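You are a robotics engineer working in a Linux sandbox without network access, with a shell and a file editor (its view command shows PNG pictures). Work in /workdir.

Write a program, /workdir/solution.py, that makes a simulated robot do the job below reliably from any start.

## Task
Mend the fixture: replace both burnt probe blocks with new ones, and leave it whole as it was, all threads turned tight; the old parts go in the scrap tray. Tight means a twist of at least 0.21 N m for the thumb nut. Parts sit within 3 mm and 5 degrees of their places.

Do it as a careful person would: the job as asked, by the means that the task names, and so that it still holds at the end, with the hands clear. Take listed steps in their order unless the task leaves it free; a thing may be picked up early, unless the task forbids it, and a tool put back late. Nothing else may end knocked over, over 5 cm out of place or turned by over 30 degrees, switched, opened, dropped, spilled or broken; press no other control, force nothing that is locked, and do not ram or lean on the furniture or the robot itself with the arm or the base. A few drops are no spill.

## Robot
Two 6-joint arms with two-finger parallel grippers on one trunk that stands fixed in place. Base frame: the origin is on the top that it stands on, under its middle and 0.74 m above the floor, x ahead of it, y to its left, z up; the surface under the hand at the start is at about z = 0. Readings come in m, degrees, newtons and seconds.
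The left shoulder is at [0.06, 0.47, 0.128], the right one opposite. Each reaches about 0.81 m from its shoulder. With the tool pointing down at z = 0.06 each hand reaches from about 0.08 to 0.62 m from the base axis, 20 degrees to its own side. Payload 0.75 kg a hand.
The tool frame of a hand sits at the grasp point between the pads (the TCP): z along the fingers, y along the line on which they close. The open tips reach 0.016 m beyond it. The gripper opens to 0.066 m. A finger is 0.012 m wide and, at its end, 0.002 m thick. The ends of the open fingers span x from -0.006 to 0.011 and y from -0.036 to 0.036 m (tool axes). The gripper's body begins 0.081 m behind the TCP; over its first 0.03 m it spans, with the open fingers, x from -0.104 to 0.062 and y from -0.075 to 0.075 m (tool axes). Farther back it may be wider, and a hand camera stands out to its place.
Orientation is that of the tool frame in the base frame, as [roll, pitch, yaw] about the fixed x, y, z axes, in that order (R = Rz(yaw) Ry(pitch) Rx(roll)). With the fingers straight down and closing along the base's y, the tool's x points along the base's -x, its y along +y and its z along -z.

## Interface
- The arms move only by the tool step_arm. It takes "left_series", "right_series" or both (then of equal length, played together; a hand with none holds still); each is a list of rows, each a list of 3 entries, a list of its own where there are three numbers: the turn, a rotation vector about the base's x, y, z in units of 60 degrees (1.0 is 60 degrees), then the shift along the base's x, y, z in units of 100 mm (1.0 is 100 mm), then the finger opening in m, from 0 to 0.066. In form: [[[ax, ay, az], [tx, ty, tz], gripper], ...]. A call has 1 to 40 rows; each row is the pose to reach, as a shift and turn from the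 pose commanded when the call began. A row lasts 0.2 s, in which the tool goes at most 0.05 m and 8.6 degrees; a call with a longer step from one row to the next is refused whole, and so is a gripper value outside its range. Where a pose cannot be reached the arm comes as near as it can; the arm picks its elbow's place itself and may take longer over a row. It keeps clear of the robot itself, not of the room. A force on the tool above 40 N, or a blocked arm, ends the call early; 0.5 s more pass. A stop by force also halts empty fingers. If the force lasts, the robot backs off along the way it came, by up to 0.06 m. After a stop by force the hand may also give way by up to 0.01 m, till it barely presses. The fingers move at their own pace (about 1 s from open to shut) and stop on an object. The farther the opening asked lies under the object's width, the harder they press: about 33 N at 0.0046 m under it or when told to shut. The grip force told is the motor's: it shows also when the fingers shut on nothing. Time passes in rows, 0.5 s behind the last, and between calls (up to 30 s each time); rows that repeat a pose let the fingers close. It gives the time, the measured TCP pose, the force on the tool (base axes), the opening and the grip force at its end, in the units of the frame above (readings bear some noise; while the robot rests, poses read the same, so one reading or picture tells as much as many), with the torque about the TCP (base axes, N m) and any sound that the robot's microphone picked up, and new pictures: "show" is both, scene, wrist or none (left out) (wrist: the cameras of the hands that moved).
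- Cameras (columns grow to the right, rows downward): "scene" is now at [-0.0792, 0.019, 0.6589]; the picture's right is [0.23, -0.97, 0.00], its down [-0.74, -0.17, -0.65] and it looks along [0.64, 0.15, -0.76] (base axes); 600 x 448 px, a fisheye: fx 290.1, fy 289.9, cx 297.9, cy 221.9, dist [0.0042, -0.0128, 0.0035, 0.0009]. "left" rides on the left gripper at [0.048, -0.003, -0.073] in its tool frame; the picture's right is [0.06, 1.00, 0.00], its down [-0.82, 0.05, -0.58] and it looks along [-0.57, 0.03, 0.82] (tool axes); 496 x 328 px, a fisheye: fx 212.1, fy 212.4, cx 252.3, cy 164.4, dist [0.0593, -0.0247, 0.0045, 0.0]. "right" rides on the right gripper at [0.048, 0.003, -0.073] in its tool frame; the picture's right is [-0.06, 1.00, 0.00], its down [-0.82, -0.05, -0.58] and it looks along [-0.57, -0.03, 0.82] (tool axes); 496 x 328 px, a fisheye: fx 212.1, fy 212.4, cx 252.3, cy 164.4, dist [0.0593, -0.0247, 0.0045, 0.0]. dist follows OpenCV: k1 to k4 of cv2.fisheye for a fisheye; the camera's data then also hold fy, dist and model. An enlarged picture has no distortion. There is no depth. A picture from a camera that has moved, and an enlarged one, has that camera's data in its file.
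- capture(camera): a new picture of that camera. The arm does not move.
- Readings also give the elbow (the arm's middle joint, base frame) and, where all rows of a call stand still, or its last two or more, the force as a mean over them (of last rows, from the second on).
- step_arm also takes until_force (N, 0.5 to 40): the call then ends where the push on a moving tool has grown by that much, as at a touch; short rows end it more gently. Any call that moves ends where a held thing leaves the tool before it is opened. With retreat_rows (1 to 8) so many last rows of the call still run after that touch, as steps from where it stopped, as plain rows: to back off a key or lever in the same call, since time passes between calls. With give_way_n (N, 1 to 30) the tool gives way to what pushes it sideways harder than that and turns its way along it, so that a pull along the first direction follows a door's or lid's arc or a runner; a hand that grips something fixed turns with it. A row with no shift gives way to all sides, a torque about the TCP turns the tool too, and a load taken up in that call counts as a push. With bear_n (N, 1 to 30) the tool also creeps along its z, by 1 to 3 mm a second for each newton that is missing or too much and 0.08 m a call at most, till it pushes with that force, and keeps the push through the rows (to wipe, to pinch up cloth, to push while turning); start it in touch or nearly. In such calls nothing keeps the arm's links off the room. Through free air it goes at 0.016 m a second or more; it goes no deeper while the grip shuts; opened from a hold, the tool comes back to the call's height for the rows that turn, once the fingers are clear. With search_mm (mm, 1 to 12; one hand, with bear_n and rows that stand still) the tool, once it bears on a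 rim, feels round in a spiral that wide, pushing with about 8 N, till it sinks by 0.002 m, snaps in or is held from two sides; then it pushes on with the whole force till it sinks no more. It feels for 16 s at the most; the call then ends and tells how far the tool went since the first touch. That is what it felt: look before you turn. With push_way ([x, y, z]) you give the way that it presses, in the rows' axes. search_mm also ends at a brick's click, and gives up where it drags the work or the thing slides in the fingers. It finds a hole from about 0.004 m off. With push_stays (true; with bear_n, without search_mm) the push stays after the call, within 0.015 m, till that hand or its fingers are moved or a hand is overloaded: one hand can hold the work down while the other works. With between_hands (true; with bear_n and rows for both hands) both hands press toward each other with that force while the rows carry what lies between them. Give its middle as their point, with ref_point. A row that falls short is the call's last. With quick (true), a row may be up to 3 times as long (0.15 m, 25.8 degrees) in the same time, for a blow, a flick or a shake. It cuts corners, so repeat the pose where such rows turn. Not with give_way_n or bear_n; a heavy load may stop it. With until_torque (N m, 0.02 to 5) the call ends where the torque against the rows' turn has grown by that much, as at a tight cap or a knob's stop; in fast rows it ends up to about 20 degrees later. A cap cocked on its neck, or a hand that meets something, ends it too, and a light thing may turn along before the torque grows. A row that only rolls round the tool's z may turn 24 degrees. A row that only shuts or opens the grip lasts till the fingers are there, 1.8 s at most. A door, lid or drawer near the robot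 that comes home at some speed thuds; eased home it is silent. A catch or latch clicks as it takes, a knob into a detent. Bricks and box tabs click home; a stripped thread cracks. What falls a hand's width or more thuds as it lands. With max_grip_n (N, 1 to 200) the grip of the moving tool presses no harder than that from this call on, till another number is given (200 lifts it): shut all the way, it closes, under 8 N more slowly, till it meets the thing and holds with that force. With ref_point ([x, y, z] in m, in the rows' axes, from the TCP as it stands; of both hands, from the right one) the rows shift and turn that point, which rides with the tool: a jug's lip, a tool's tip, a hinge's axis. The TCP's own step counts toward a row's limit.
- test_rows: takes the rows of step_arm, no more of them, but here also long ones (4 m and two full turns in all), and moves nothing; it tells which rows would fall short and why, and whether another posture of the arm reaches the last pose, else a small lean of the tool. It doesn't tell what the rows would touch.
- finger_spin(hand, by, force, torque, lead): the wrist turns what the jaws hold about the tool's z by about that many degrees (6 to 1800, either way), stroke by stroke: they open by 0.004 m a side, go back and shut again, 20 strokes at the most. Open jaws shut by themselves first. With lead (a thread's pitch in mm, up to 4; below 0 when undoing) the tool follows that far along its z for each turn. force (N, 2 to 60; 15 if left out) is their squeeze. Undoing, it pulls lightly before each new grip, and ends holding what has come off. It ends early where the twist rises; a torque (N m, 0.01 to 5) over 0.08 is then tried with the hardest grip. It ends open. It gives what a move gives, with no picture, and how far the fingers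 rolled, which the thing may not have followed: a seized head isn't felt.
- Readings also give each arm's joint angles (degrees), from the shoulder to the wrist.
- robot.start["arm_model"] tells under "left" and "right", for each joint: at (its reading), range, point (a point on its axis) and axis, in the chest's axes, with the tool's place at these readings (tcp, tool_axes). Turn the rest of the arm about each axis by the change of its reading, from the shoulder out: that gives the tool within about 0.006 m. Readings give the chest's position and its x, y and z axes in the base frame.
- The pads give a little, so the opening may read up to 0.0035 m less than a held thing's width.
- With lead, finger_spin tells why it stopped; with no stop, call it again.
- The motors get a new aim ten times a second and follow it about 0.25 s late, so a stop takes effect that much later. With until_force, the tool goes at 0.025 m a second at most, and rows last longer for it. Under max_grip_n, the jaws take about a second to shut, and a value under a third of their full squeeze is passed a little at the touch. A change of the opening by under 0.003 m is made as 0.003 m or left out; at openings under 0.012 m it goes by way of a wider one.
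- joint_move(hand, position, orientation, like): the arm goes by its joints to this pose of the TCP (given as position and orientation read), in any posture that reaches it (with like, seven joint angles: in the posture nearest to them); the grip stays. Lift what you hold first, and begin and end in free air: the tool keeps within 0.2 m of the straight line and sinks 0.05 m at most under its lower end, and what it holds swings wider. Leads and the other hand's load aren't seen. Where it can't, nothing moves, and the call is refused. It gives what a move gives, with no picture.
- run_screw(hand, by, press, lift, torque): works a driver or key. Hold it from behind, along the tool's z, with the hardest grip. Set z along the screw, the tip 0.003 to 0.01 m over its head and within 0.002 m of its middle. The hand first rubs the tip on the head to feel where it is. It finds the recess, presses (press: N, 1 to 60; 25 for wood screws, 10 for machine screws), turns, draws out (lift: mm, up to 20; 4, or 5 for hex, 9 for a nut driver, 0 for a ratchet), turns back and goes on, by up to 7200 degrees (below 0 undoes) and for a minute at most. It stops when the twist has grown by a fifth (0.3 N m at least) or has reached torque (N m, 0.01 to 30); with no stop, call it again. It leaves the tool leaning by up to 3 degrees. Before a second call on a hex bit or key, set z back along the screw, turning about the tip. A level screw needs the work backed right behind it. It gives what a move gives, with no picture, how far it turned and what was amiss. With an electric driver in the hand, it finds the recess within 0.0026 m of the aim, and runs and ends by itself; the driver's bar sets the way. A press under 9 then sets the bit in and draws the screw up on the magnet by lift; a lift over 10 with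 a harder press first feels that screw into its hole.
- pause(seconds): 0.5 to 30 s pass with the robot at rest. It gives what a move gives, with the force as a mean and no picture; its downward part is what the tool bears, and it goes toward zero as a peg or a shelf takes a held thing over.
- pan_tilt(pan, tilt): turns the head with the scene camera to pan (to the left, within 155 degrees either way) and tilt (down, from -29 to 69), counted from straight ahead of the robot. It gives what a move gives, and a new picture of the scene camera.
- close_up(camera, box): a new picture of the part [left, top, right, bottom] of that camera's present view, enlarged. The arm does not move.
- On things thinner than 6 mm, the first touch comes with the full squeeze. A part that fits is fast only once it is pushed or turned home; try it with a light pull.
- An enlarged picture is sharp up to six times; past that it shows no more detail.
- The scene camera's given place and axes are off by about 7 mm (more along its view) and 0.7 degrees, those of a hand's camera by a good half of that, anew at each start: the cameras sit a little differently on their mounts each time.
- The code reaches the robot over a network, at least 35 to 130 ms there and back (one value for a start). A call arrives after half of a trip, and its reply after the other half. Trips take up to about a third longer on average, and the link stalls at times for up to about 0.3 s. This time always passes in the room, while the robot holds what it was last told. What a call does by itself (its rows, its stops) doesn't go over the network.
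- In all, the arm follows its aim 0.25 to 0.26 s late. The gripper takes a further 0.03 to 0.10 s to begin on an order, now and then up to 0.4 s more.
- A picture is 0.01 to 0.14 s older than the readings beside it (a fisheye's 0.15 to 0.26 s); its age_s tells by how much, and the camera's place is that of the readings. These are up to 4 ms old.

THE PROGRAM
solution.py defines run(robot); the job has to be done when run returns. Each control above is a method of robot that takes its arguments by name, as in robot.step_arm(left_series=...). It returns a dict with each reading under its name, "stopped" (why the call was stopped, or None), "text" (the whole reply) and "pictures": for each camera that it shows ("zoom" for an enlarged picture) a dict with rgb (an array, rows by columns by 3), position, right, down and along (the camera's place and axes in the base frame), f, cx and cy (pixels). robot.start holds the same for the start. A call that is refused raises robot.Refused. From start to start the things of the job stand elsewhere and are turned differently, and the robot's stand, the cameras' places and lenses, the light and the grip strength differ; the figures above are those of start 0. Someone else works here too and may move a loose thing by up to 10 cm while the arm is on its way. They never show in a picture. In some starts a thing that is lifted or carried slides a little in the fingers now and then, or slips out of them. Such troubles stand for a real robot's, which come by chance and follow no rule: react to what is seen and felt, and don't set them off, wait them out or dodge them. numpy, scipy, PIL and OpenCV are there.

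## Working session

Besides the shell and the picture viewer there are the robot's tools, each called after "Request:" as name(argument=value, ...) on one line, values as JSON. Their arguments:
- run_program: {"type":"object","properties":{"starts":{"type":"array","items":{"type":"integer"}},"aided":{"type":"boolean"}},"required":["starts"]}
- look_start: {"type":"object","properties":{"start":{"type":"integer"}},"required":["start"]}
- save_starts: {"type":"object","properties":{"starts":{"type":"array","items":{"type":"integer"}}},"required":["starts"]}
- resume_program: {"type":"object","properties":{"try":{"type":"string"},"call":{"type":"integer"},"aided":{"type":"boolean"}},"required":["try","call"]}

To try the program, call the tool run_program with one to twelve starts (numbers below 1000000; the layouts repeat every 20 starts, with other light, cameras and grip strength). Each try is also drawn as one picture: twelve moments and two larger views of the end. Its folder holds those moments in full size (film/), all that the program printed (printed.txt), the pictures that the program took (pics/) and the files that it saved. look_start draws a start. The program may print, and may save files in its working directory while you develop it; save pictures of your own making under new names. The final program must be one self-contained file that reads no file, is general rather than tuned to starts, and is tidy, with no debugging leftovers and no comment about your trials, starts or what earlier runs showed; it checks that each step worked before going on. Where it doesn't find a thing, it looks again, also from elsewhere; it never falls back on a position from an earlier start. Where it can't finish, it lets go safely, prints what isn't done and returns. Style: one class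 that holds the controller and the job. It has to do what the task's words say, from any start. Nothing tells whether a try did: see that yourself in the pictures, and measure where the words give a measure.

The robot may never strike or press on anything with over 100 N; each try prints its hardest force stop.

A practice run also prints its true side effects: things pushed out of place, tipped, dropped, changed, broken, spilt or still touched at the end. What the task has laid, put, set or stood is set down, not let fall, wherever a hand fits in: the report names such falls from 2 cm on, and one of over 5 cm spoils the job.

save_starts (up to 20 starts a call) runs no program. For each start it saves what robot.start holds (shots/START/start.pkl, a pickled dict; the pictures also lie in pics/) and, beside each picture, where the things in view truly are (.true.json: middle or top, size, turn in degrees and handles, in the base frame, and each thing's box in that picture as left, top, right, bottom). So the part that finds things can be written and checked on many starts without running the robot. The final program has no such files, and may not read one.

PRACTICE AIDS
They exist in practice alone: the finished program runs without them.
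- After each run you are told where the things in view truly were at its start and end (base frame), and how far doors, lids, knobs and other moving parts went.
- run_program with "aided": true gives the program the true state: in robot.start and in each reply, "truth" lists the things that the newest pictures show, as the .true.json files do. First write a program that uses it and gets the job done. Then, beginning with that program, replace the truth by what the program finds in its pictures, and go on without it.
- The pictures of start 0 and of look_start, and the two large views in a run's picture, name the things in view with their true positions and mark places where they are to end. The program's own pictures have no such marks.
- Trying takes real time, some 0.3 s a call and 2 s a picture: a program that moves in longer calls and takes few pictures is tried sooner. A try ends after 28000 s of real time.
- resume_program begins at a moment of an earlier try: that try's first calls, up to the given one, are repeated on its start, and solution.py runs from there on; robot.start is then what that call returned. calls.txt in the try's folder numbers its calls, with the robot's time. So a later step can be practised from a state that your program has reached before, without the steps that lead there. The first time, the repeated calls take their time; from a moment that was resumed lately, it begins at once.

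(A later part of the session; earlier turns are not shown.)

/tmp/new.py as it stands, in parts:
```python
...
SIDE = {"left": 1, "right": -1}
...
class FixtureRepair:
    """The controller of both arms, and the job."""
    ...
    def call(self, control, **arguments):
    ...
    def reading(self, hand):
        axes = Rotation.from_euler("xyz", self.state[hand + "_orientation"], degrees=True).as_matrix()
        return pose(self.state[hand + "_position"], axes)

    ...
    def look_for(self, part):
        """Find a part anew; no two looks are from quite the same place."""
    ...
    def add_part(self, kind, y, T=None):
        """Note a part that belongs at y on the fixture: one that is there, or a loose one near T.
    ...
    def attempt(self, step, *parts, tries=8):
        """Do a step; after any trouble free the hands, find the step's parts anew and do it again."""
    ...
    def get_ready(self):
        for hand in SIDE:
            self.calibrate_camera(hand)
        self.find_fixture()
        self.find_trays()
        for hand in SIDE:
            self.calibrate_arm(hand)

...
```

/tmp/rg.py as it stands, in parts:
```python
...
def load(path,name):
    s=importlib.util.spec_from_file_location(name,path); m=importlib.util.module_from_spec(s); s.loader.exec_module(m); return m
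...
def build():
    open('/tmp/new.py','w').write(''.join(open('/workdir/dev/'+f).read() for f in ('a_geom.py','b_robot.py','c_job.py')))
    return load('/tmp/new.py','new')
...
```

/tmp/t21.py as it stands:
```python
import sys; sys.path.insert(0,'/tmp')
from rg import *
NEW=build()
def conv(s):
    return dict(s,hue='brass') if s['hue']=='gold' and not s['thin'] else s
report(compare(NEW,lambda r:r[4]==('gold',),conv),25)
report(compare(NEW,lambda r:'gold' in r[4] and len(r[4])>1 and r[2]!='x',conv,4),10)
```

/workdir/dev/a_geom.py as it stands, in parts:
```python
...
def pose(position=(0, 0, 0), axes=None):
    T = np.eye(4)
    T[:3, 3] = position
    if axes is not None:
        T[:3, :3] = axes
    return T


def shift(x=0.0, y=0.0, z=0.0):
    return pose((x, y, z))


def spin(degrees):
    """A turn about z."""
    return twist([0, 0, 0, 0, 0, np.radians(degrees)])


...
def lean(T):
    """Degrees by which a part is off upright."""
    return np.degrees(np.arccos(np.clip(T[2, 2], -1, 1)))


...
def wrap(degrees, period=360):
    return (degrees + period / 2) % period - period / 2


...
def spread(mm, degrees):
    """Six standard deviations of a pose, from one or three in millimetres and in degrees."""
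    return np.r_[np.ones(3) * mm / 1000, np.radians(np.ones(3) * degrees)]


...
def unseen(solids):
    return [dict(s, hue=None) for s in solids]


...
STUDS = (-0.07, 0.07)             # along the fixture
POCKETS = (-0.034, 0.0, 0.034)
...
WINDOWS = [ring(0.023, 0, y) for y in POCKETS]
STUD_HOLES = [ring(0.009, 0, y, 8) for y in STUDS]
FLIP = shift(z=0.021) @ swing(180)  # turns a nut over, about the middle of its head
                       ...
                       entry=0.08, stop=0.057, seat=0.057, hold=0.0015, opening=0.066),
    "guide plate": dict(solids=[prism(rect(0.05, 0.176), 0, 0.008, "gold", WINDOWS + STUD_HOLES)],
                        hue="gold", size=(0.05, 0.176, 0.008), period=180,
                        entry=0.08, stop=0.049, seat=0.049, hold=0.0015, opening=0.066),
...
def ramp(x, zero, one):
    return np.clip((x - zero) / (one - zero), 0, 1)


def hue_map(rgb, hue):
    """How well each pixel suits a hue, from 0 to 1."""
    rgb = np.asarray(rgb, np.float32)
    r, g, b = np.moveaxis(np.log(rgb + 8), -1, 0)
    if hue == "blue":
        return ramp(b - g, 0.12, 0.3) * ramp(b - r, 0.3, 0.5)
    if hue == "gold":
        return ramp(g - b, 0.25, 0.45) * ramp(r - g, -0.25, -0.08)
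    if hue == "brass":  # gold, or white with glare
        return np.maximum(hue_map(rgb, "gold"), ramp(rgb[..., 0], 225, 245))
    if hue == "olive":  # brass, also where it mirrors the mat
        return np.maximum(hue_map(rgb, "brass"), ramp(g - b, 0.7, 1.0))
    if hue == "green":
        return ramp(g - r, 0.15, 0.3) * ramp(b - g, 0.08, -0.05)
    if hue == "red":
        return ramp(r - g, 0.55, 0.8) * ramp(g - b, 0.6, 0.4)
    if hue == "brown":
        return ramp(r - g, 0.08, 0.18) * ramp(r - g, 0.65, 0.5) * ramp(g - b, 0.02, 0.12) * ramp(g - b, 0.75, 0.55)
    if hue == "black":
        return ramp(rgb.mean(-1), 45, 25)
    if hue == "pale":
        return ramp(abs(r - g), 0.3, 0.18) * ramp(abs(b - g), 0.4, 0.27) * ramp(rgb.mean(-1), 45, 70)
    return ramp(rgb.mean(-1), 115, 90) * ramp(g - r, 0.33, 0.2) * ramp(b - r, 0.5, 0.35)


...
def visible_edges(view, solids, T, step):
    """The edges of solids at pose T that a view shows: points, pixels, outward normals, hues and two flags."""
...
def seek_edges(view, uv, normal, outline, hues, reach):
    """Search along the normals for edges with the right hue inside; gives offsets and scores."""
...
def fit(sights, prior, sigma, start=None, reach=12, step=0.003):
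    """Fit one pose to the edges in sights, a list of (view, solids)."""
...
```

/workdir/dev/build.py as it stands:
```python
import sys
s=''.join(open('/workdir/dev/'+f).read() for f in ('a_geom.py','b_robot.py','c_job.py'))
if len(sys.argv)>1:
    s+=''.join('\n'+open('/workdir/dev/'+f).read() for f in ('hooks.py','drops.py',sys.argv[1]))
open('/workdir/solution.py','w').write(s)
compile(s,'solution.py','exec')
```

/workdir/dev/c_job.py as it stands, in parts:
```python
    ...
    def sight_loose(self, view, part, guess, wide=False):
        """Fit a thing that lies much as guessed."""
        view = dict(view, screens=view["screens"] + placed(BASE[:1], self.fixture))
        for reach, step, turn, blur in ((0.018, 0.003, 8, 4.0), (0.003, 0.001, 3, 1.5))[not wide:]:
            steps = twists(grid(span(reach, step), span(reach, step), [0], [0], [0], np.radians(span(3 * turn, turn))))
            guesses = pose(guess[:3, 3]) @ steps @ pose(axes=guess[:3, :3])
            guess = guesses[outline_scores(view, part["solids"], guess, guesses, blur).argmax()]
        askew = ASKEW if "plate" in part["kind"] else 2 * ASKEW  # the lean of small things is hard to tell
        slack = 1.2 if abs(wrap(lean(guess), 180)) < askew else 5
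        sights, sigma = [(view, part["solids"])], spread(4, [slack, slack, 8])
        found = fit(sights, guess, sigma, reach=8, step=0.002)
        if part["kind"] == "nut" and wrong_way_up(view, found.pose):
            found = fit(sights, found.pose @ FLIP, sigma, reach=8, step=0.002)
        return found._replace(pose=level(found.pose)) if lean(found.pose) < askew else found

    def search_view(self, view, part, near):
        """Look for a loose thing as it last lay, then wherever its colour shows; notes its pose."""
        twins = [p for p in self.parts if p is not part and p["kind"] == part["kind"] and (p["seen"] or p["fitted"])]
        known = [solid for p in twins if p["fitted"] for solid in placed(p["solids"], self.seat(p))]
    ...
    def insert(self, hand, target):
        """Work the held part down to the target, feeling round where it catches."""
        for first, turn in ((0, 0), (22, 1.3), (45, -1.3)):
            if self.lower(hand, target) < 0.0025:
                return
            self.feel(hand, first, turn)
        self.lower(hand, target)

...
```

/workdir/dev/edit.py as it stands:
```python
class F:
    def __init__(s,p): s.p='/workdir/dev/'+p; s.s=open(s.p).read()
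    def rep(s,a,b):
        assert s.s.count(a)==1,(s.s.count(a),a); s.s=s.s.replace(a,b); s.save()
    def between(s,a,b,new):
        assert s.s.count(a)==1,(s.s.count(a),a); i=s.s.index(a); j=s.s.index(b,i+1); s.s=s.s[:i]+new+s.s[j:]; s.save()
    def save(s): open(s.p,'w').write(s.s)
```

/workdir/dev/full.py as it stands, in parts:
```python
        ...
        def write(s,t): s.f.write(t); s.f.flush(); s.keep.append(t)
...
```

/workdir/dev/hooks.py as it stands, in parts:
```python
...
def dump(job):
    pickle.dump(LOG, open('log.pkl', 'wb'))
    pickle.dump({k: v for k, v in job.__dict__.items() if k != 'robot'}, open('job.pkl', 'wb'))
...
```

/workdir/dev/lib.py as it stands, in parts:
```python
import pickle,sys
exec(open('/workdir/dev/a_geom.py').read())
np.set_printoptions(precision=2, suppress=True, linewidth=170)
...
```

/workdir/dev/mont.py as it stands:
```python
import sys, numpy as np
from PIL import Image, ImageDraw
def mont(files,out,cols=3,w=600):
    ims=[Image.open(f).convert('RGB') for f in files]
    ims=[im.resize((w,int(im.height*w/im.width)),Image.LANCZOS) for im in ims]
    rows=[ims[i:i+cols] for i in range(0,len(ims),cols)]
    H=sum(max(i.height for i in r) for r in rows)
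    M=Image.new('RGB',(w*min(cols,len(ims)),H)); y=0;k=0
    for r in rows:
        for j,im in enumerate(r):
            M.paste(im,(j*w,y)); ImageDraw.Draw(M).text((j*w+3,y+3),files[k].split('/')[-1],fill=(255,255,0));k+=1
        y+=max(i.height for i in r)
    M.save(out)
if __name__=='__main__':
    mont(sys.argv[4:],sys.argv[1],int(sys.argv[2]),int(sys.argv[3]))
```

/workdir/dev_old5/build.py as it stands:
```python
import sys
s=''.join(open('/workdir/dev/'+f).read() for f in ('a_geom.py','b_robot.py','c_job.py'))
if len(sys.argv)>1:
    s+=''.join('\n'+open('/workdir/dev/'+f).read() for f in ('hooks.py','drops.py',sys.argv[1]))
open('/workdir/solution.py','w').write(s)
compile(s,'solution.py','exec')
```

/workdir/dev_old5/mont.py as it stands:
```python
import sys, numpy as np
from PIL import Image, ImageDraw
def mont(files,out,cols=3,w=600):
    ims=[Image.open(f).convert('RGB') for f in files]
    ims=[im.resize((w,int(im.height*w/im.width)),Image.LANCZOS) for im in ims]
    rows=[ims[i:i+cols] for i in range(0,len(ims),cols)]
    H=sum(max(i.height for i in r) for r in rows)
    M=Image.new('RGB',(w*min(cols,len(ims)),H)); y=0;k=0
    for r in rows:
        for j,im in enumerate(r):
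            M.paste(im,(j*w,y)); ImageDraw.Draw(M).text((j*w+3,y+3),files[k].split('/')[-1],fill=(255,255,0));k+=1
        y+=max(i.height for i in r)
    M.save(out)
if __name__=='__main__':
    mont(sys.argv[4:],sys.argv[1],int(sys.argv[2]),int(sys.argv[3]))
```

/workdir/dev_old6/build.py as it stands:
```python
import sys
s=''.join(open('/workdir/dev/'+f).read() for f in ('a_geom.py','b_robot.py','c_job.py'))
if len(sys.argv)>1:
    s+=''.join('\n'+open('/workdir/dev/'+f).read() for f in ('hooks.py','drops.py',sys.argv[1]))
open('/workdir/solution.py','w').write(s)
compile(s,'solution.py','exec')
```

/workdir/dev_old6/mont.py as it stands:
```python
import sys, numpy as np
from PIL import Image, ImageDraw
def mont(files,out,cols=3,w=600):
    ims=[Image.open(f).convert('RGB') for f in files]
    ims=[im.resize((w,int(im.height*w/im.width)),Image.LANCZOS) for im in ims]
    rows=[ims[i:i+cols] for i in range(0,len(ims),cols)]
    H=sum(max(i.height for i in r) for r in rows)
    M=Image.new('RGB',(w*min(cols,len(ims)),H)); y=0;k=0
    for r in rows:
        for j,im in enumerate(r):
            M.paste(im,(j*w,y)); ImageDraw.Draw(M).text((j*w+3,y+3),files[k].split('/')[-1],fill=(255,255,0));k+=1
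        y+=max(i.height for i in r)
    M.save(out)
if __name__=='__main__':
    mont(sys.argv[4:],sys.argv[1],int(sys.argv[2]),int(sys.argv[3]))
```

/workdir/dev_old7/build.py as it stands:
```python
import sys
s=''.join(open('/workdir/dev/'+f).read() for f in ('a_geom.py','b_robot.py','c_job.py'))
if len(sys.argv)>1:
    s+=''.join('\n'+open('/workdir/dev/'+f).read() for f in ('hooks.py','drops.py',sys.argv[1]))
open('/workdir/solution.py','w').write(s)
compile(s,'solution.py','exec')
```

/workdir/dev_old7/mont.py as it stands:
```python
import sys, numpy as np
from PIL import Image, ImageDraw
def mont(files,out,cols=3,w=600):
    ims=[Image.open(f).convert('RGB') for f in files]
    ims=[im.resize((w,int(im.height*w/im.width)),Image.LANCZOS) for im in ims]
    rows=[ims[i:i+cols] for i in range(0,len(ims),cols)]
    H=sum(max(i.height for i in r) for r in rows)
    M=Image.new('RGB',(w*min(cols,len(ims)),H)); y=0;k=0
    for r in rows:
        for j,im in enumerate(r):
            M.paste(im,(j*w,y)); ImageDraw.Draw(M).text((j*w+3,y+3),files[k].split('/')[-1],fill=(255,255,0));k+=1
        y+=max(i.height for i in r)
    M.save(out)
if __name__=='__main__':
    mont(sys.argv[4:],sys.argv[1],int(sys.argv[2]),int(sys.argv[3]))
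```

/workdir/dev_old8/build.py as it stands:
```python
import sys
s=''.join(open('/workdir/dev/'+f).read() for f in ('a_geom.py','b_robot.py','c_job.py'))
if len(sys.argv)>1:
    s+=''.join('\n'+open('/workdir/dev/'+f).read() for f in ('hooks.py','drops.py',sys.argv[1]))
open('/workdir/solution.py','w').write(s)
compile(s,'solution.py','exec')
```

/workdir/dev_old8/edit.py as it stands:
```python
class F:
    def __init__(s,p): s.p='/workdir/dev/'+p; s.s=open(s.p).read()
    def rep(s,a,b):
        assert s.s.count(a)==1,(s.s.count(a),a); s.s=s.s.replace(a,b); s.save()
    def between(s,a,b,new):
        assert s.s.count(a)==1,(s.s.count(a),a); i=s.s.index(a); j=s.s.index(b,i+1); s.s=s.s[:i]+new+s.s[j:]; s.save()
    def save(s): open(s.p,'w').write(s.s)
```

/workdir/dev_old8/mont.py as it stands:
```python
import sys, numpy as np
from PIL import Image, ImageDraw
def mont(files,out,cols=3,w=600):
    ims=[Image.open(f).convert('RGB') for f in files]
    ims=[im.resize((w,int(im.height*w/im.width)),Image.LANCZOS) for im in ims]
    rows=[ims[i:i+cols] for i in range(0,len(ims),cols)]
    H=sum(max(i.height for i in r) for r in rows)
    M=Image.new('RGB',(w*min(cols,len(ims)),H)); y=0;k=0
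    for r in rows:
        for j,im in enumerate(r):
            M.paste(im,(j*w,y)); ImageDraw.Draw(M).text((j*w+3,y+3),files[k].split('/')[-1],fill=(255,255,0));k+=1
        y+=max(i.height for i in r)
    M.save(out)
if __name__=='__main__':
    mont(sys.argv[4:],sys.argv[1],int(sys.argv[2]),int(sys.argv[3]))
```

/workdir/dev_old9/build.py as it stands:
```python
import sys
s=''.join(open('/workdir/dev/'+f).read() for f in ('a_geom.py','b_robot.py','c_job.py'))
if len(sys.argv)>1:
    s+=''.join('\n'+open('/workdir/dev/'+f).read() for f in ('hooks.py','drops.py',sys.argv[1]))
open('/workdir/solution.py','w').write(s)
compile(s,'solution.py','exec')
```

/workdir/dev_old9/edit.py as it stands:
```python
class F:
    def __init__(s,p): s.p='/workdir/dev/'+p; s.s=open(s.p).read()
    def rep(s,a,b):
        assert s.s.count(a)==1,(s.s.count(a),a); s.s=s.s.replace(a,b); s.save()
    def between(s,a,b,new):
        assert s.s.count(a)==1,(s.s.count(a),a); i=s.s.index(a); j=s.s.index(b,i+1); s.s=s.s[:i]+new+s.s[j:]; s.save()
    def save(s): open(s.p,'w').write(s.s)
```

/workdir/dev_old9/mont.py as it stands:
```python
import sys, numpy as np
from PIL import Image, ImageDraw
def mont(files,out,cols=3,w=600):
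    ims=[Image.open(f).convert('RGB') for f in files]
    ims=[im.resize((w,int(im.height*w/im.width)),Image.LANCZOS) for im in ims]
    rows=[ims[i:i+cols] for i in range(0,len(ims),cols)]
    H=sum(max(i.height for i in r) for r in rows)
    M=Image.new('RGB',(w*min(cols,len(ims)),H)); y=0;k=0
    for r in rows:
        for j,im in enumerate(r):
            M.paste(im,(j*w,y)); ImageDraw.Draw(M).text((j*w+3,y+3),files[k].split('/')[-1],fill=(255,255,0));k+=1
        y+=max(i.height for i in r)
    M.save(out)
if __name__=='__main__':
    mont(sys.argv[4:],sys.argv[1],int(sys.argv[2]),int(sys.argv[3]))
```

View /tmp/m.png

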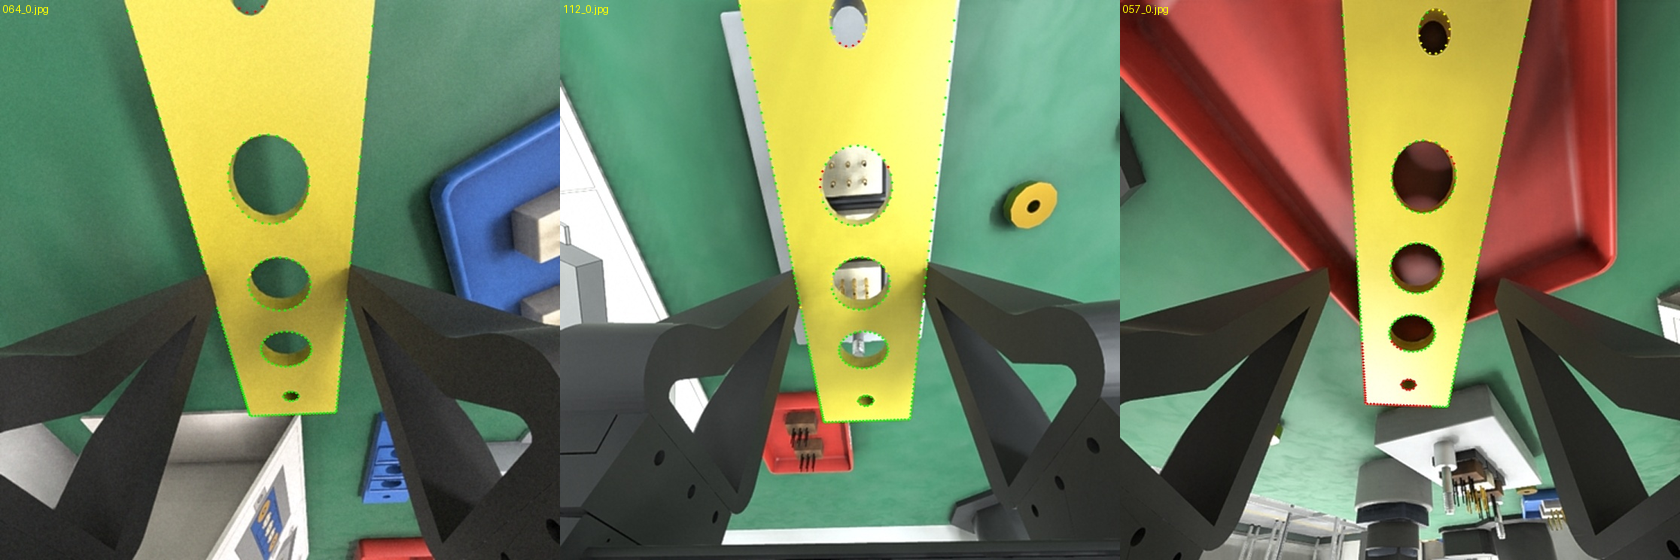

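```bash
cd /workdir/dev; python3 - <<'E'
from edit import F
f=F('a_geom.py')
f.rep('''    if hue == "brass":  # gold, or white with glare
''','''    if hue == "yellow":  # gold, or washed out by glare; pure white is more often something else
        return np.maximum(hue_map(rgb, "gold"), ramp(rgb[..., 0], 235, 250) * (0.3 + 0.7 * ramp(g - b, 0.05, 0.15)))
    if hue == "brass":  # gold, or white with glare
''')
f.rep('''0, 0.008, "gold", WINDOWS + STUD_HOLES)],
                        hue="gold",''','''0, 0.008, "yellow", WINDOWS + STUD_HOLES)],
                        hue="yellow",''')
E
sed -i "s/hue='brass'/hue='yellow'/; \$d" /tmp/t21.py; time python3 /tmp/t21.py
```

```text
sight_held 219 good 217 share old/new p1,p10,p50 [0.92 0.94 0.97] [0.92 0.94 0.97] shift mm p50,p99,max [0.   0.02 0.12] rose over .66: 0 fell: 0
sight_loose 314 good 246 share old/new p1,p10,p50 [0.75 0.95 0.99] [0.75 0.96 0.99] shift mm p50,p99,max [0.   0.11 0.21] rose over .66: 4 fell: 0
sight_seated 84 good 54 share old/new p1,p10,p50 [0.81 0.92 0.94] [0.81 0.92 0.94] shift mm p50,p99,max [0.   0.02 0.02] rose over .66: 0 fell: 0
   058_start115/fits/118.pkl sight_loose 0.52 -> 1.00 shift 3.8 tilt 0.1 lean 0
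   058_start115/fits/115.pkl sight_loose 0.56 -> 0.99 shift 3.7 tilt 0.6 lean 0
   058_start115/fits/109.pkl sight_loose 0.57 -> 0.99 shift 0.6 tilt 0.1 lean 0
   058_start115/fits/104.pkl sight_loose 0.65 -> 0.99 shift 1.4 tilt 0.3 lean 0
   058_start115/fits/127.pkl sight_loose 0.78 -> 0.99 shift 0.2 tilt 0.0 lean 0
   058_start115/fits/039.pkl sight_loose 0.79 -> 0.99 shift 0.1 tilt 0.0 lean 0
   042_start90/fits/057.pkl sight_loose 0.78 -> 0.98 shift 0.1 tilt 0.3 lean 10
   056_start100/fits/064.pkl sight_held 0.98 -> 0.80 shift 0.1 tilt 0.2 lean 176
   058_start115/fits/121.pkl sight_loose 0.85 -> 1.00 shift 0.1 tilt 0.1 lean 0
   036_start51/fits/035.pkl sight_held 0.91 -> 0.98 shift 0.0 tilt 0.1 lean 178
   041_start95/fits/089.pkl sight_loose 0.96 -> 1.00 shift 0.1 tilt 0.1 lean 0
   041_start95/fits/039.pkl sight_loose 0.96 -> 1.00 shift 0.0 tilt 0.0 lean 1
   056_start99/fits/090.pkl sight_loose 0.95 -> 0.99 shift 0.0 tilt 0.0 lean 0
   049_start90/fits/009.pkl sight_loose 0.96 -> 0.99 shift 0.1 tilt 0.0 lean 0
   041_start95/fits/090.pkl sight_loose 0.96 -> 0.99 shift 0.0 tilt 0.0 lean 0
   049_start90/fits/011.pkl sight_loose 0.96 -> 0.99 shift 0.0 tilt 0.0 lean 0
   040_start74/fits/111.pkl sight_loose 0.97 -> 0.99 shift 0.0 tilt 0.0 lean 0
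   058_start115/fits/114.pkl sight_loose 0.97 -> 0.99 shift 0.0 tilt 0.0 lean 0
   036_start59/fits/080.pkl sight_loose 0.97 -> 0.99 shift 0.0 tilt 0.0 lean 0
   056_start99/fits/039.pkl sight_loose 0.98 -> 0.99 shift 0.0 tilt 0.0 lean 0
   058_start115/fits/038.pkl sight_held 0.99 -> 1.00 shift 0.0 tilt 0.0 lean 179
   041_start95/fits/038.pkl sight_held 0.97 -> 0.98 shift 0.0 tilt 0.0 lean 179
   058_start116/fits/086.pkl sight_held 0.94 -> 0.95 shift 0.0 tilt 0.0 lean 179
   049_start90/fits/010.pkl sight_loose 0.98 -> 0.99 shift 0.0 tilt 0.0 lean 0
   036_start51/fits/079.pkl sight_held 0.99 -> 1.00 shift 0.0 tilt 0.0 lean 180
real	0m27.344s
user	0m26.674s
sys	0m0.406s
```

```bash
cd /workdir; cat dev/drops.py; ls dev; cat dev/x17.py; ls -t dev/x*.py | head -3; cat $(ls -t dev/x*.py | head -1)
```

```text
def drops(robot, ck, hand, places, pre=None):
    import contextlib, traceback
    j=restore(robot,ck); part=j.hands[hand]['part']; out=[]
    f=open('log.txt','w')
    try:
      with contextlib.redirect_stdout(f):
        if pre: hand=pre(j,hand,part); out.append('pre ok')
        for k,(x,y,z,turn,sw) in enumerate(places):
            G=j.carry_pose(hand,j.handy(hand,j.fixture@shift(x,y,z)@spin(turn)))@swing(sw)
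            j.go(hand,G)
            j.hands[hand]['part']=None; j.grip(hand,.066)
            part.update(pose=shift(*j.tool(hand)[:2,3]),seen=False,fitted=False)
            checkpoint(j,f'DROP {k}'); n0=NCALL[0]; t0=j.state['time_s']; got=[]
            def step(p):
                if not got: got.append(0); raise Trouble('dropped')
                out.append(f"   found {show(j.where(p))[:3]} lean {lean(j.where(p)):.0f} head {heading(j.where(p)):.0f}")
                j.survey(); return j.fetch(p, j.fixture)
            hand=j.attempt(step,part,tries=6)
            out.append(f'drop {k} [{n0}] recovered after {NCALL[0]-n0} calls {j.state["time_s"]-t0:.0f}s')
    except Exception: out.append(traceback.format_exc()[-500:])
    finally: f.close(); dump(j); print('\n'.join(out))
__pycache__
a_geom.py
b_robot.py
build.py
c_job.py
ctl.py
drops.py
edit.py
fing.pkl
fing2.pkl
full.py
hooks.py
lib.py
mont.py
plot.py
stat.py
vis.py
x1.py
x10.py
x11.py
x12.py
x13.py
x14.py
x15.py
x16.py
x17.py
x18.py
x19.py
x2.py
x20.py
x21.py
x22.py
x23.py
x24.py
x25.py
x3.py
x4.py
x5.py
x6.py
x7.py
x8.py
x9.py
def run(robot):
    drops(robot,'036_start51/ck/286.pkl','right',[(.04,-.05,.1,0,0),(-0.025,-.225,.1,20,0),(.0,-.034,.1,25,0),(.055,-.03,.1,-15,0),(.0,-.07,.11,0,0),(-0.15,-.305,.06,0,0),(0.01,0.0,.11,0,0),(-.035,-0.03,.1,0,0)])
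dev/x25.py
dev/x24.py
dev/x20.py
def flips(robot, ck, hands):
    import contextlib, traceback
    j=restore(robot,ck); part=[p for p in j.parts if p['kind']=='nest plate'][0]; out=[]
    f=open('log.txt','w')
    try:
      with contextlib.redirect_stdout(f):
        hand=[h for h in SIDE if j.hands[h]['part']][0]
        for k,want in enumerate(hands):
            n0=NCALL[0]
            try:
                if want!=hand:
                    j.set_down(hand,j.free_spots(part,SIDE)); j.survey(); j.use(want); j.pick_up(want,part,j.fixture)
                j.turn_over(want,part)
            except Trouble as t: out.append(str(t)[:60]); j.free_hands(); j.look_for(part)
            def step(p): j.survey(); return j.fetch(p,j.fixture)
            hand=j.attempt(step,part,tries=5)
            out.append(f'round {k} [{n0}] {NCALL[0]-n0} calls, {hand} at {show(part["pose"])[:2]}')
    except Exception: out.append(traceback.format_exc()[-500:])
    finally: f.close(); dump(j); print('\n'.join(out))
def run(robot): flips(robot,'041_start88/ck/135.pkl',['left','right','left'])
```

```bash
cd /workdir; cat > dev/x30.py <<'E'
def run(robot):
    import contextlib, traceback
    j=FixtureRepair(robot); out=[]
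    f=open('log.txt','w')
    try:
      with contextlib.redirect_stdout(f):
        nuts=[j.add_part('nut',y) for y in STUDS]
        for kind in ('nest plate','guide plate'): j.add_part(kind,0)
        for y in POCKETS:
            b=j.add_part('block',y); b['solids']=unseen(b['solids'])
        nuts[0].update(fitted=False,seen=True,pose=shift(.2,-.098,0)); nuts[1].update(fitted=False,seen=False,pose=shift(.175,.099,0))
        j.get_ready(); j.look_for(nuts[1])
        j.attempt(j.set_aside,nuts[1],tries=3)
        out.append(f'done lean {lean(nuts[1]["pose"]):.0f}')
    except Exception: out.append(traceback.format_exc()[-500:])
    finally: f.close(); dump(j); print('\n'.join(out))
E
python3 dev/build.py x30.py
```

```text
(no output)
```

Request:
resume_program(try="057_start116", call=162)

```text
start 116: the program crashed; ended at 375 s after 0 calls; force stops 0; side effects: none; picture: runs/059_start116/film.png
truly, at the start (base frame, m): probe block middle [0.303, -0.217, 0.023], turned -60.0 degrees; probe block middle [0.325, 0.0, 0.049], turned -90.0 degrees; probe block middle [0.333, -0.269, 0.023], turned -60.0 degrees; guide plate middle [0.325, 0.0, 0.053], turned -90.0 degrees; nest plate middle [0.325, 0.0, 0.063], turned -90.0 degrees; thumb nut middle [0.325, 0.07, 0.075], turned -90.0 degrees; thumb nut middle [0.325, -0.07, 0.075], turned -90.0 degrees; burnt probe block middle [0.325, 0.034, 0.049], turned -90.0 degrees; burnt probe block middle [0.325, -0.034, 0.049], turned -90.0 degrees; scrap tray inside top [0.405, 0.27, 0.004], turned -90.0 degrees; block tray middle [0.318, -0.243, 0.008], turned -60.0 degrees; scrap tray middle [0.405, 0.27, 0.013], turned -90.0 degrees; leaflet middle [0.648, 0.053, 0.133], turned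 -92.0 degrees
truly, at the end (base frame, m): probe block middle [0.303, -0.217, 0.023], turned -60.0 degrees; probe block middle [0.325, 0.0, 0.049], turned -90.0 degrees; probe block middle [0.333, -0.269, 0.023], turned -60.0 degrees; guide plate middle [0.325, 0.0, 0.053], turned -90.0 degrees; nest plate middle [0.325, 0.0, 0.063], turned -90.0 degrees; thumb nut middle [0.175, 0.099, 0.014], turned 0.0 degrees; thumb nut middle [0.2, -0.098, 0.008], turned -138.0 degrees; burnt probe block middle [0.325, 0.034, 0.049], turned -90.0 degrees; burnt probe block middle [0.325, -0.034, 0.049], turned -90.0 degrees; scrap tray inside top [0.405, 0.27, 0.004], turned -90.0 degrees; scrap tray middle [0.405, 0.27, 0.013], turned -90.0 degrees; block tray middle [0.318, -0.243, 0.008], turned -60.0 degrees
Traceback (most recent call last):
  File "solution.py", line 1914, in run
    j=FixtureRepair(robot); out=[]
  File "solution.py", line 629, in __init__
    mount=inv(self.reading(hand)) @ camera_pose(self.lens[hand]),
                                                ~~~~~~~~~^^^^^^
KeyError: 'left'
```

Request:
save_starts(starts=[116])

```text
shots/116: start.pkl, pics/000_scene.true.json, pics/000_right.true.json, pics/000_left.true.json
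```

```bash
cd /workdir; python3 - <<'E'
s=open('dev/x30.py').read()
s=s.replace("    j=FixtureRepair(robot); out=[]\n","""    import types
    j=FixtureRepair(types.SimpleNamespace(start=pickle.load(open('/workdir/shots/116/start.pkl','rb')))); out=[]
    j.robot=robot; j.call('pause',seconds=.5)
    for h in SIDE: j.hands[h]['rest']=j.reading(h)
""")
open('dev/x30.py','w').write(s)
E
python3 dev/build.py x30.py
```

```text
(no output)
```

Request:
resume_program(try="057_start116", call=162)

```text
start 116: the program ran to its end; ended at 563 s after 103 calls; force stops 0; side effects: none; picture: runs/061_start116/film.png
truly, at the start (base frame, m): probe block middle [0.303, -0.217, 0.023], turned -60.0 degrees; probe block middle [0.325, 0.0, 0.049], turned -90.0 degrees; probe block middle [0.333, -0.269, 0.023], turned -60.0 degrees; guide plate middle [0.325, 0.0, 0.053], turned -90.0 degrees; nest plate middle [0.325, 0.0, 0.063], turned -90.0 degrees; thumb nut middle [0.325, 0.07, 0.075], turned -90.0 degrees; thumb nut middle [0.325, -0.07, 0.075], turned -90.0 degrees; burnt probe block middle [0.325, 0.034, 0.049], turned -90.0 degrees; burnt probe block middle [0.325, -0.034, 0.049], turned -90.0 degrees; scrap tray inside top [0.405, 0.27, 0.004], turned -90.0 degrees; block tray middle [0.318, -0.243, 0.008], turned -60.0 degrees; scrap tray middle [0.405, 0.27, 0.013], turned -90.0 degrees; leaflet middle [0.648, 0.053, 0.133], turned -92.0 degrees
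truly, at the end (base frame, m): probe block middle [0.303, -0.217, 0.023], turned -60.0 degrees; probe block middle [0.325, 0.0, 0.049], turned -90.0 degrees; probe block middle [0.333, -0.269, 0.023], turned -60.0 degrees; guide plate middle [0.325, 0.0, 0.053], turned -90.0 degrees; nest plate middle [0.325, 0.0, 0.063], turned -90.0 degrees; thumb nut middle [0.289, 0.183, 0.008], turned -134.0 degrees; thumb nut middle [0.2, -0.098, 0.008], turned -138.0 degrees; burnt probe block middle [0.325, 0.034, 0.049], turned -90.0 degrees; burnt probe block middle [0.325, -0.034, 0.049], turned -90.0 degrees; scrap tray inside top [0.405, 0.27, 0.004], turned -90.0 degrees; scrap tray middle [0.405, 0.27, 0.013], turned -90.0 degrees; block tray middle [0.318, -0.243, 0.008], turned -60.0 degrees; leaflet middle [0.648, 0.053, 0.133], turned -92.0 degrees
done lean 0
```

```bash
cd /workdir; grep -v settle runs/061_start116/log.txt | sed -n '22,70p' | cut -c1-165; cd runs/061_start116/fits; python3 /workdir/dev/mont.py /tmp/m.png 4 470 $(ls *_0.jpg | tail -8)
```

```text
   [31] fit#17 sight_loose share 0.00 d [-0.  0.  0. -0. -0.  0.] [329.   7.  10.] lean 90 merit 0.00
   [31] fit#18 sight_loose share 0.55 d [ 0.93  1.71 -0.35 -0.07 -0.03  0.07] [171.  92.  -6.] lean 0 merit 0.34
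   [31] fit#19 sight_loose share 0.52 d [-0.32  0.4  -0.46  0.08 -0.05 -0.34] [171.  93.  15.] lean 180 merit 0.30
   [31] fit#20 sight_loose share 0.95 d [-0.01 -1.2   1.2   0.44 -1.67 -0.14] [170.  84.  13.] lean 91 merit 0.46
   [31] search_view nut True [170.46  84.45  12.64] lean 91 heading 26
== [31] t=413.1 look_for ['nut'] -> 
   [37] fit#21 sight_loose share 0.84 d [ 0.69 -0.93  2.    0.74 -2.98  0.91] [172.  86.  12.] lean 92 merit 0.41
   [37] fit#22 sight_loose share 0.17 d [-0.27 -1.16  1.09  0.06 -0.    0.47] [261.  31.  76.] lean 0 merit 0.10
   [37] fit#23 sight_loose share 0.23 d [-0.1  -0.87 -0.51 -0.01  0.01  0.27] [262.  32.  98.] lean 180 merit 0.08
   [37] fit#24 sight_loose share 0.27 d [-0.1   0.03 -2.04 -0.16  2.18  0.  ] [237.  49.  89.] lean 42 merit 0.10
   [37] fit#25 sight_loose share 0.47 d [ 0.59  0.55  0.35 -0.05 -0.03 -1.92] [172.  98.  -9.] lean 0 merit 0.29
   [37] fit#26 sight_loose share 0.89 d [-0.26  0.27  0.85 -0.81  1.3   0.82] [171.  86.  12.] lean 93 merit 0.44
   [37] fit#27 sight_loose share 0.38 d [ 1.42 -2.6  -0.18  0.04  0.03 -0.6 ] [171.  98.  -7.] lean 0 merit 0.24
   [37] fit#28 sight_loose share 0.44 d [-0.76 -0.44  0.13  0.05 -0.01 -0.25] [171.  98.  14.] lean 180 merit 0.30
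   [37] fit#29 sight_loose share 0.86 d [ 0.63  0.26  0.89  0.1   0.21 -0.54] [171.  87.  13.] lean 92 merit 0.45
   [37] search_view nut True [171.28  86.62  12.96] lean 92 heading 93
   [38] choose_grasp [173.83 102.4   21.34] pitch -50 heading -90 roll -18 need 43 (0.044, False)
   [44] fit#30 sight_loose share 0.69 d [-1.28 -0.24 -2.11  0.54 -1.57  0.79] [171.  81.  14.] lean 91 merit 0.44
Trouble: something is in the hand's way.
== [51] t=452.9 free_hands [] -> 
   [53] fit#31 sight_loose share 0.79 d [0.42 0.74 1.32 0.   0.77 1.02] [173.  87.  12.] lean 93 merit 0.41
   [53] fit#32 sight_loose share 0.56 d [ 0.89  0.83  0.06 -0.06  0.01 -0.01] [173.  98.  -4.] lean 0 merit 0.35
   [53] fit#33 sight_loose share 0.79 d [-0.99 -0.23  1.63  1.65 -0.5   0.49] [172.  87.  13.] lean 92 merit 0.42
   [53] search_view nut True [172.22  87.28  12.69] lean 92 heading -89
== [53] t=455.4 look_for ['nut'] -> 
   [58] fit#34 sight_loose share 1.00 d [-0.26 -0.37  0.85 -1.23 -1.09  0.83] [172.  86.  12.] lean 93 merit 0.53
   [58] search_view nut True [171.91  86.09  12.29] lean 93 heading -88
   [59] choose_grasp [173.46 101.88  20.79] pitch -50 heading -89 roll -12 need 43 (0.044, False)
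   [66] fit#35 sight_loose share 0.62 d [ 1.88  0.36 -1.53  0.07  1.76  0.44] [172.  82.  14.] lean 91 merit 0.41
== [69] t=488.5 pick_up ['left', 'nut'] -> False
   [69] choose_landing [284. 180.] lean 9 tool pitch 34 heading 150
   [73] fit#36 sight_held share 1.00 d [-0.8  -0.23 -3.51 -0.12  1.85  2.53]
   [73] sight_held tips in part [-1.38  0.35  0.05] pitch 41.0 heading 2.0
   [77] lower 2.7 lag 3.8
== [80] t=515.7 set_down ['left'] -> 
   [84] fit#37 sight_loose share 1.00 d [ 0.3   0.02 -0.42  0.03 -0.03  0.52] [281. 181.  -0.] lean 0 merit 0.62
   [84] search_view nut True [280.61 181.    -0.37] lean 0 heading 145
   [84] choose_grasp [280.61 181.    22.63] pitch 0 heading -65 roll 0 need 0 (0.044, True)
   [90] fit#38 sight_loose share 0.97 d [ 0.79  0.17  0.21  0.06 -0.04  0.2 ] [281. 180.  -0.] lean 0 merit 0.61
== [93] t=544.8 pick_up ['left', 'nut'] -> True
   [93] choose_landing [284. 180.] lean 0 tool pitch -0 heading -60
   [96] fit#39 sight_held share 0.98 d [-0.9  -0.22 -0.85 -0.02  1.08 -2.16]
   [96] sight_held tips in part [ 0.79 -0.12  6.69] pitch -1.3 heading 177.8
   [99] lower 0.8 lag 3.1
== [102] t=562.9 set_down ['left'] -> 
   [103] fit#40 sight_loose share 0.97 d [ 1.04  0.27  0.32  0.07 -0.01 -0.25] [284. 179.   0.] lean 0 merit 0.60
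   [103] search_view nut True [283.75 179.4    0.34] lean 0 heading 123
== [103] t=562.9 set_aside ['nut'] -> 
```

View /tmp/m.png

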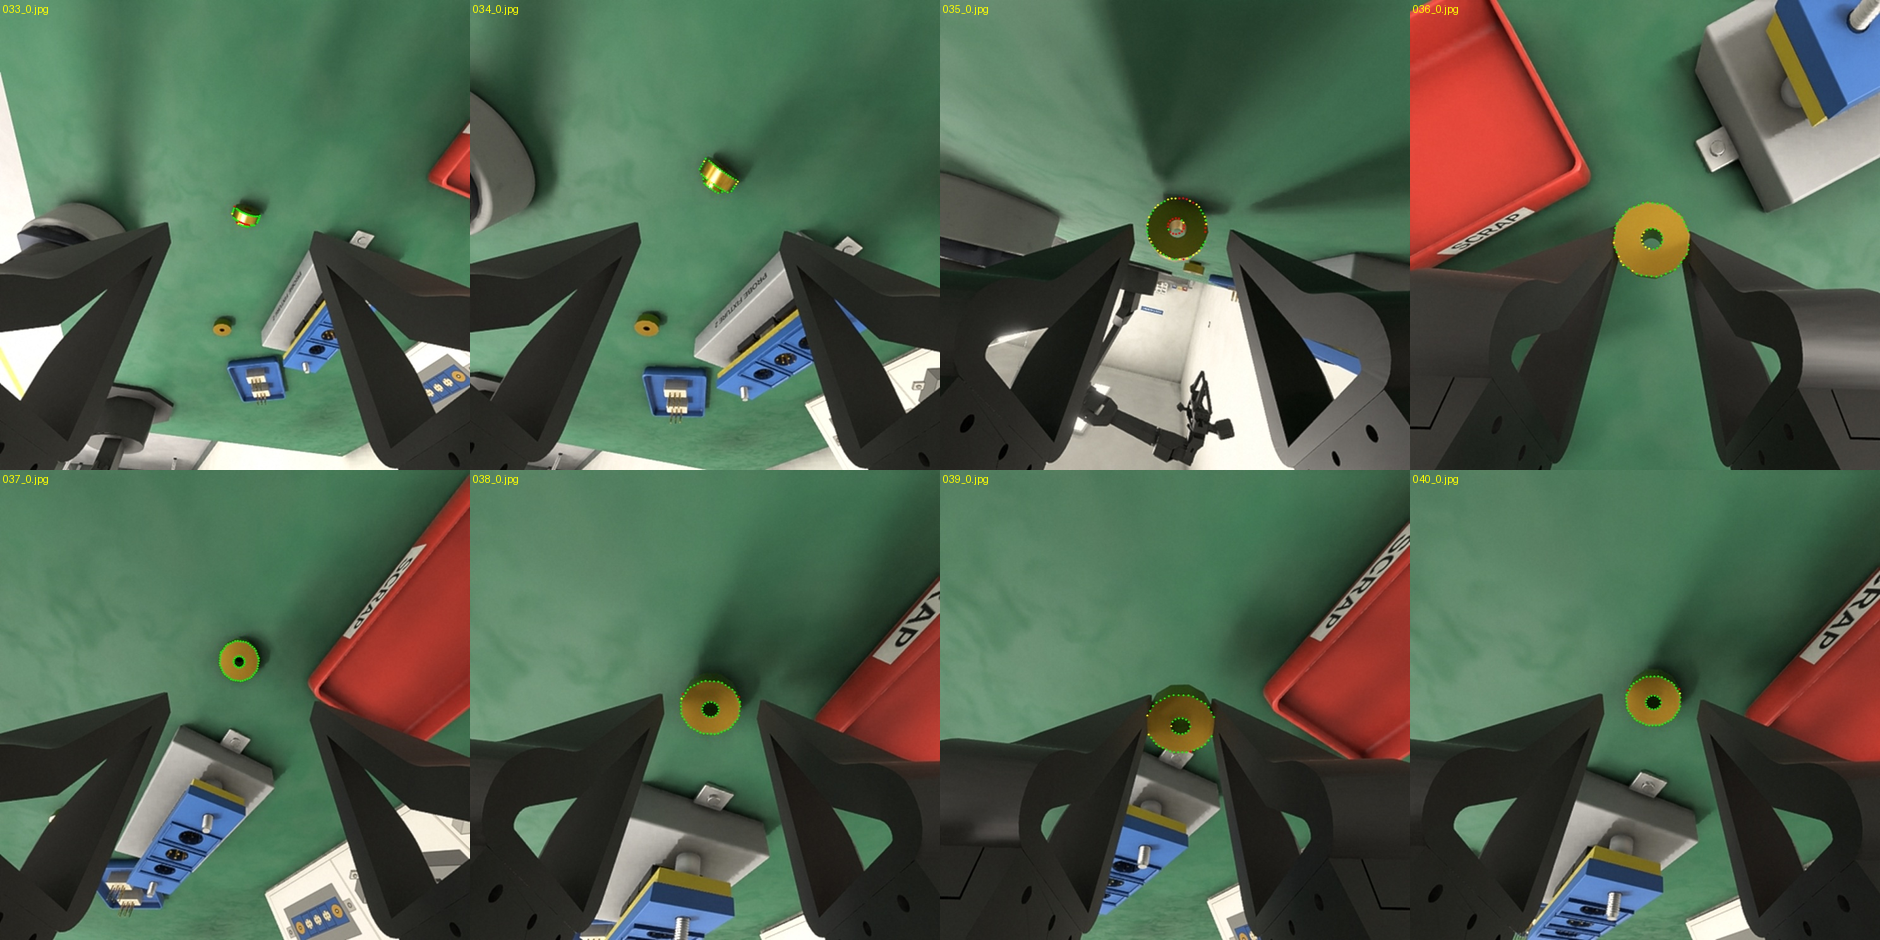

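```bash
cd /workdir/dev; python3 - <<'E'
from edit import F
f=F('c_job.py')
f.rep('''            found = fit(sights, found.pose @ FLIP, sigma, reach=8, step=0.002)
        return found._replace''','''            found = fit(sights, found.pose @ FLIP, sigma, reach=8, step=0.002)
        if part["kind"] == "nut" and abs(lean(found.pose) - 90) < 15:  # on its rim, it rests on one of its flats
            up = np.degrees(np.arctan2(found.pose[2, 1], found.pose[2, 0]))
            flat = found.pose @ spin(wrap(up, part["period"]))
            found = fit(sights, flat, spread(4, [slack, slack, 0.5]), reach=8, step=0.002)
        return found._replace''')
E
cat > /tmp/t22.py <<'E'
import sys,glob; sys.path.insert(0,'/tmp')
from rg import *
NEW=build()
import types
for f in ('061_start116/fits/030','061_start116/fits/035','061_start116/fits/034','061_start116/fits/031','061_start116/fits/021','058_start120/fits/115','058_start120/fits/120','040_start74/fits/049','040_start74/fits/038'):
    sights,prior,sigma,start,reach,step=pickle.load(open(f'/workdir/runs/{f}.pkl','rb'))
    a=NEW.fit(sights,prior,sigma,start,reach,step)
    up=np.degrees(np.arctan2(a.pose[2,1],a.pose[2,0])); flat=a.pose@NEW.spin(NEW.wrap(up,30))
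    b=NEW.fit(sights,flat,NEW.spread(4,[5,5,.5]),reach=8,step=.002)
    print(f,'%.2f/%.2f -> %.2f/%.2f'%(a.share,a.merit,b.share,b.merit),'turn %.0f'%NEW.wrap(up,30),(a.pose[:3,3]*1000).round(1),(b.pose[:3,3]*1000).round(1),round(NEW.lean(b.pose)))
E
python3 /tmp/t22.py
```

```text
061_start116/fits/030 0.69/0.44 -> 0.71/0.44 turn 12 [171.   81.5  14.2] [171.1  81.   14. ] 90
061_start116/fits/035 0.62/0.41 -> 0.71/0.44 turn -12 [171.9  81.6  14.3] [171.9  81.1  13.9] 90
061_start116/fits/034 1.00/0.53 -> 0.97/0.49 turn -12 [171.9  86.1  12.3] [171.7  85.9  12.2] 94
061_start116/fits/031 0.79/0.41 -> 0.82/0.40 turn 11 [173.   86.9  12.1] [172.6  86.7  11.8] 93
061_start116/fits/021 0.84/0.41 -> 0.85/0.43 turn -0 [171.5  86.3  11.7] [171.3  86.3  11.4] 93
058_start120/fits/115 0.84/0.45 -> 0.84/0.41 turn -0 [ 287.  -274.7   15. ] [ 286.7 -274.9   15.8] 91
058_start120/fits/120 0.77/0.37 -> 0.77/0.37 turn -1 [ 289.1 -273.5   15.6] [ 289.  -273.6   15.8] 92
040_start74/fits/049 0.86/0.45 -> 0.84/0.43 turn 4 [187.8 -66.   13.3] [187.3 -66.1  14.1] 94
040_start74/fits/038 0.78/0.42 -> 0.76/0.37 turn -5 [185.1 -68.1  15.1] [185.7 -68.6  15. ] 91
```

```bash
cd /workdir; cat > /tmp/t23.py <<'E'
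import sys,cv2; sys.path.insert(0,'/tmp')
from rg import *
NEW=build(); ims=[]
for f in ('061_start116/fits/030','061_start116/fits/035'):
    sights,prior,sigma,start,reach,step=pickle.load(open(f'/workdir/runs/{f}.pkl','rb'))
    a=NEW.fit(sights,prior,sigma,start,reach,step)
    up=np.degrees(np.arctan2(a.pose[2,1],a.pose[2,0])); flat=a.pose@NEW.spin(NEW.wrap(up,30))
    b=NEW.fit(sights,flat,NEW.spread(4,[5,5,.5]),reach=8,step=.002)
    v,sol=sights[0]; P,uv,n,h,o,_=NEW.visible_edges(v,sol,b.pose,.002); d,sc=NEW.seek_edges(v,uv,n,o,h,2.5)
    c=uv.mean(0).astype(int)-45; im=cv2.resize(v['rgb'][c[1]:c[1]+90,c[0]:c[0]+90],None,fx=9,fy=9,interpolation=cv2.INTER_CUBIC)
    im=np.uint8(255*(im/255.)**.6)
    for p,dd,s in zip(uv,d,sc): cv2.circle(im,tuple(int(x) for x in (p-c+.5)*9),3,(0,255,0) if abs(dd)<1.3 and s>.08 else (255,0,0),-1)
    ims.append(im)
cv2.imwrite('/tmp/m.png',np.hstack(ims)[...,::-1])
E
python3 /tmp/t23.py
```

```text
(no output)
```

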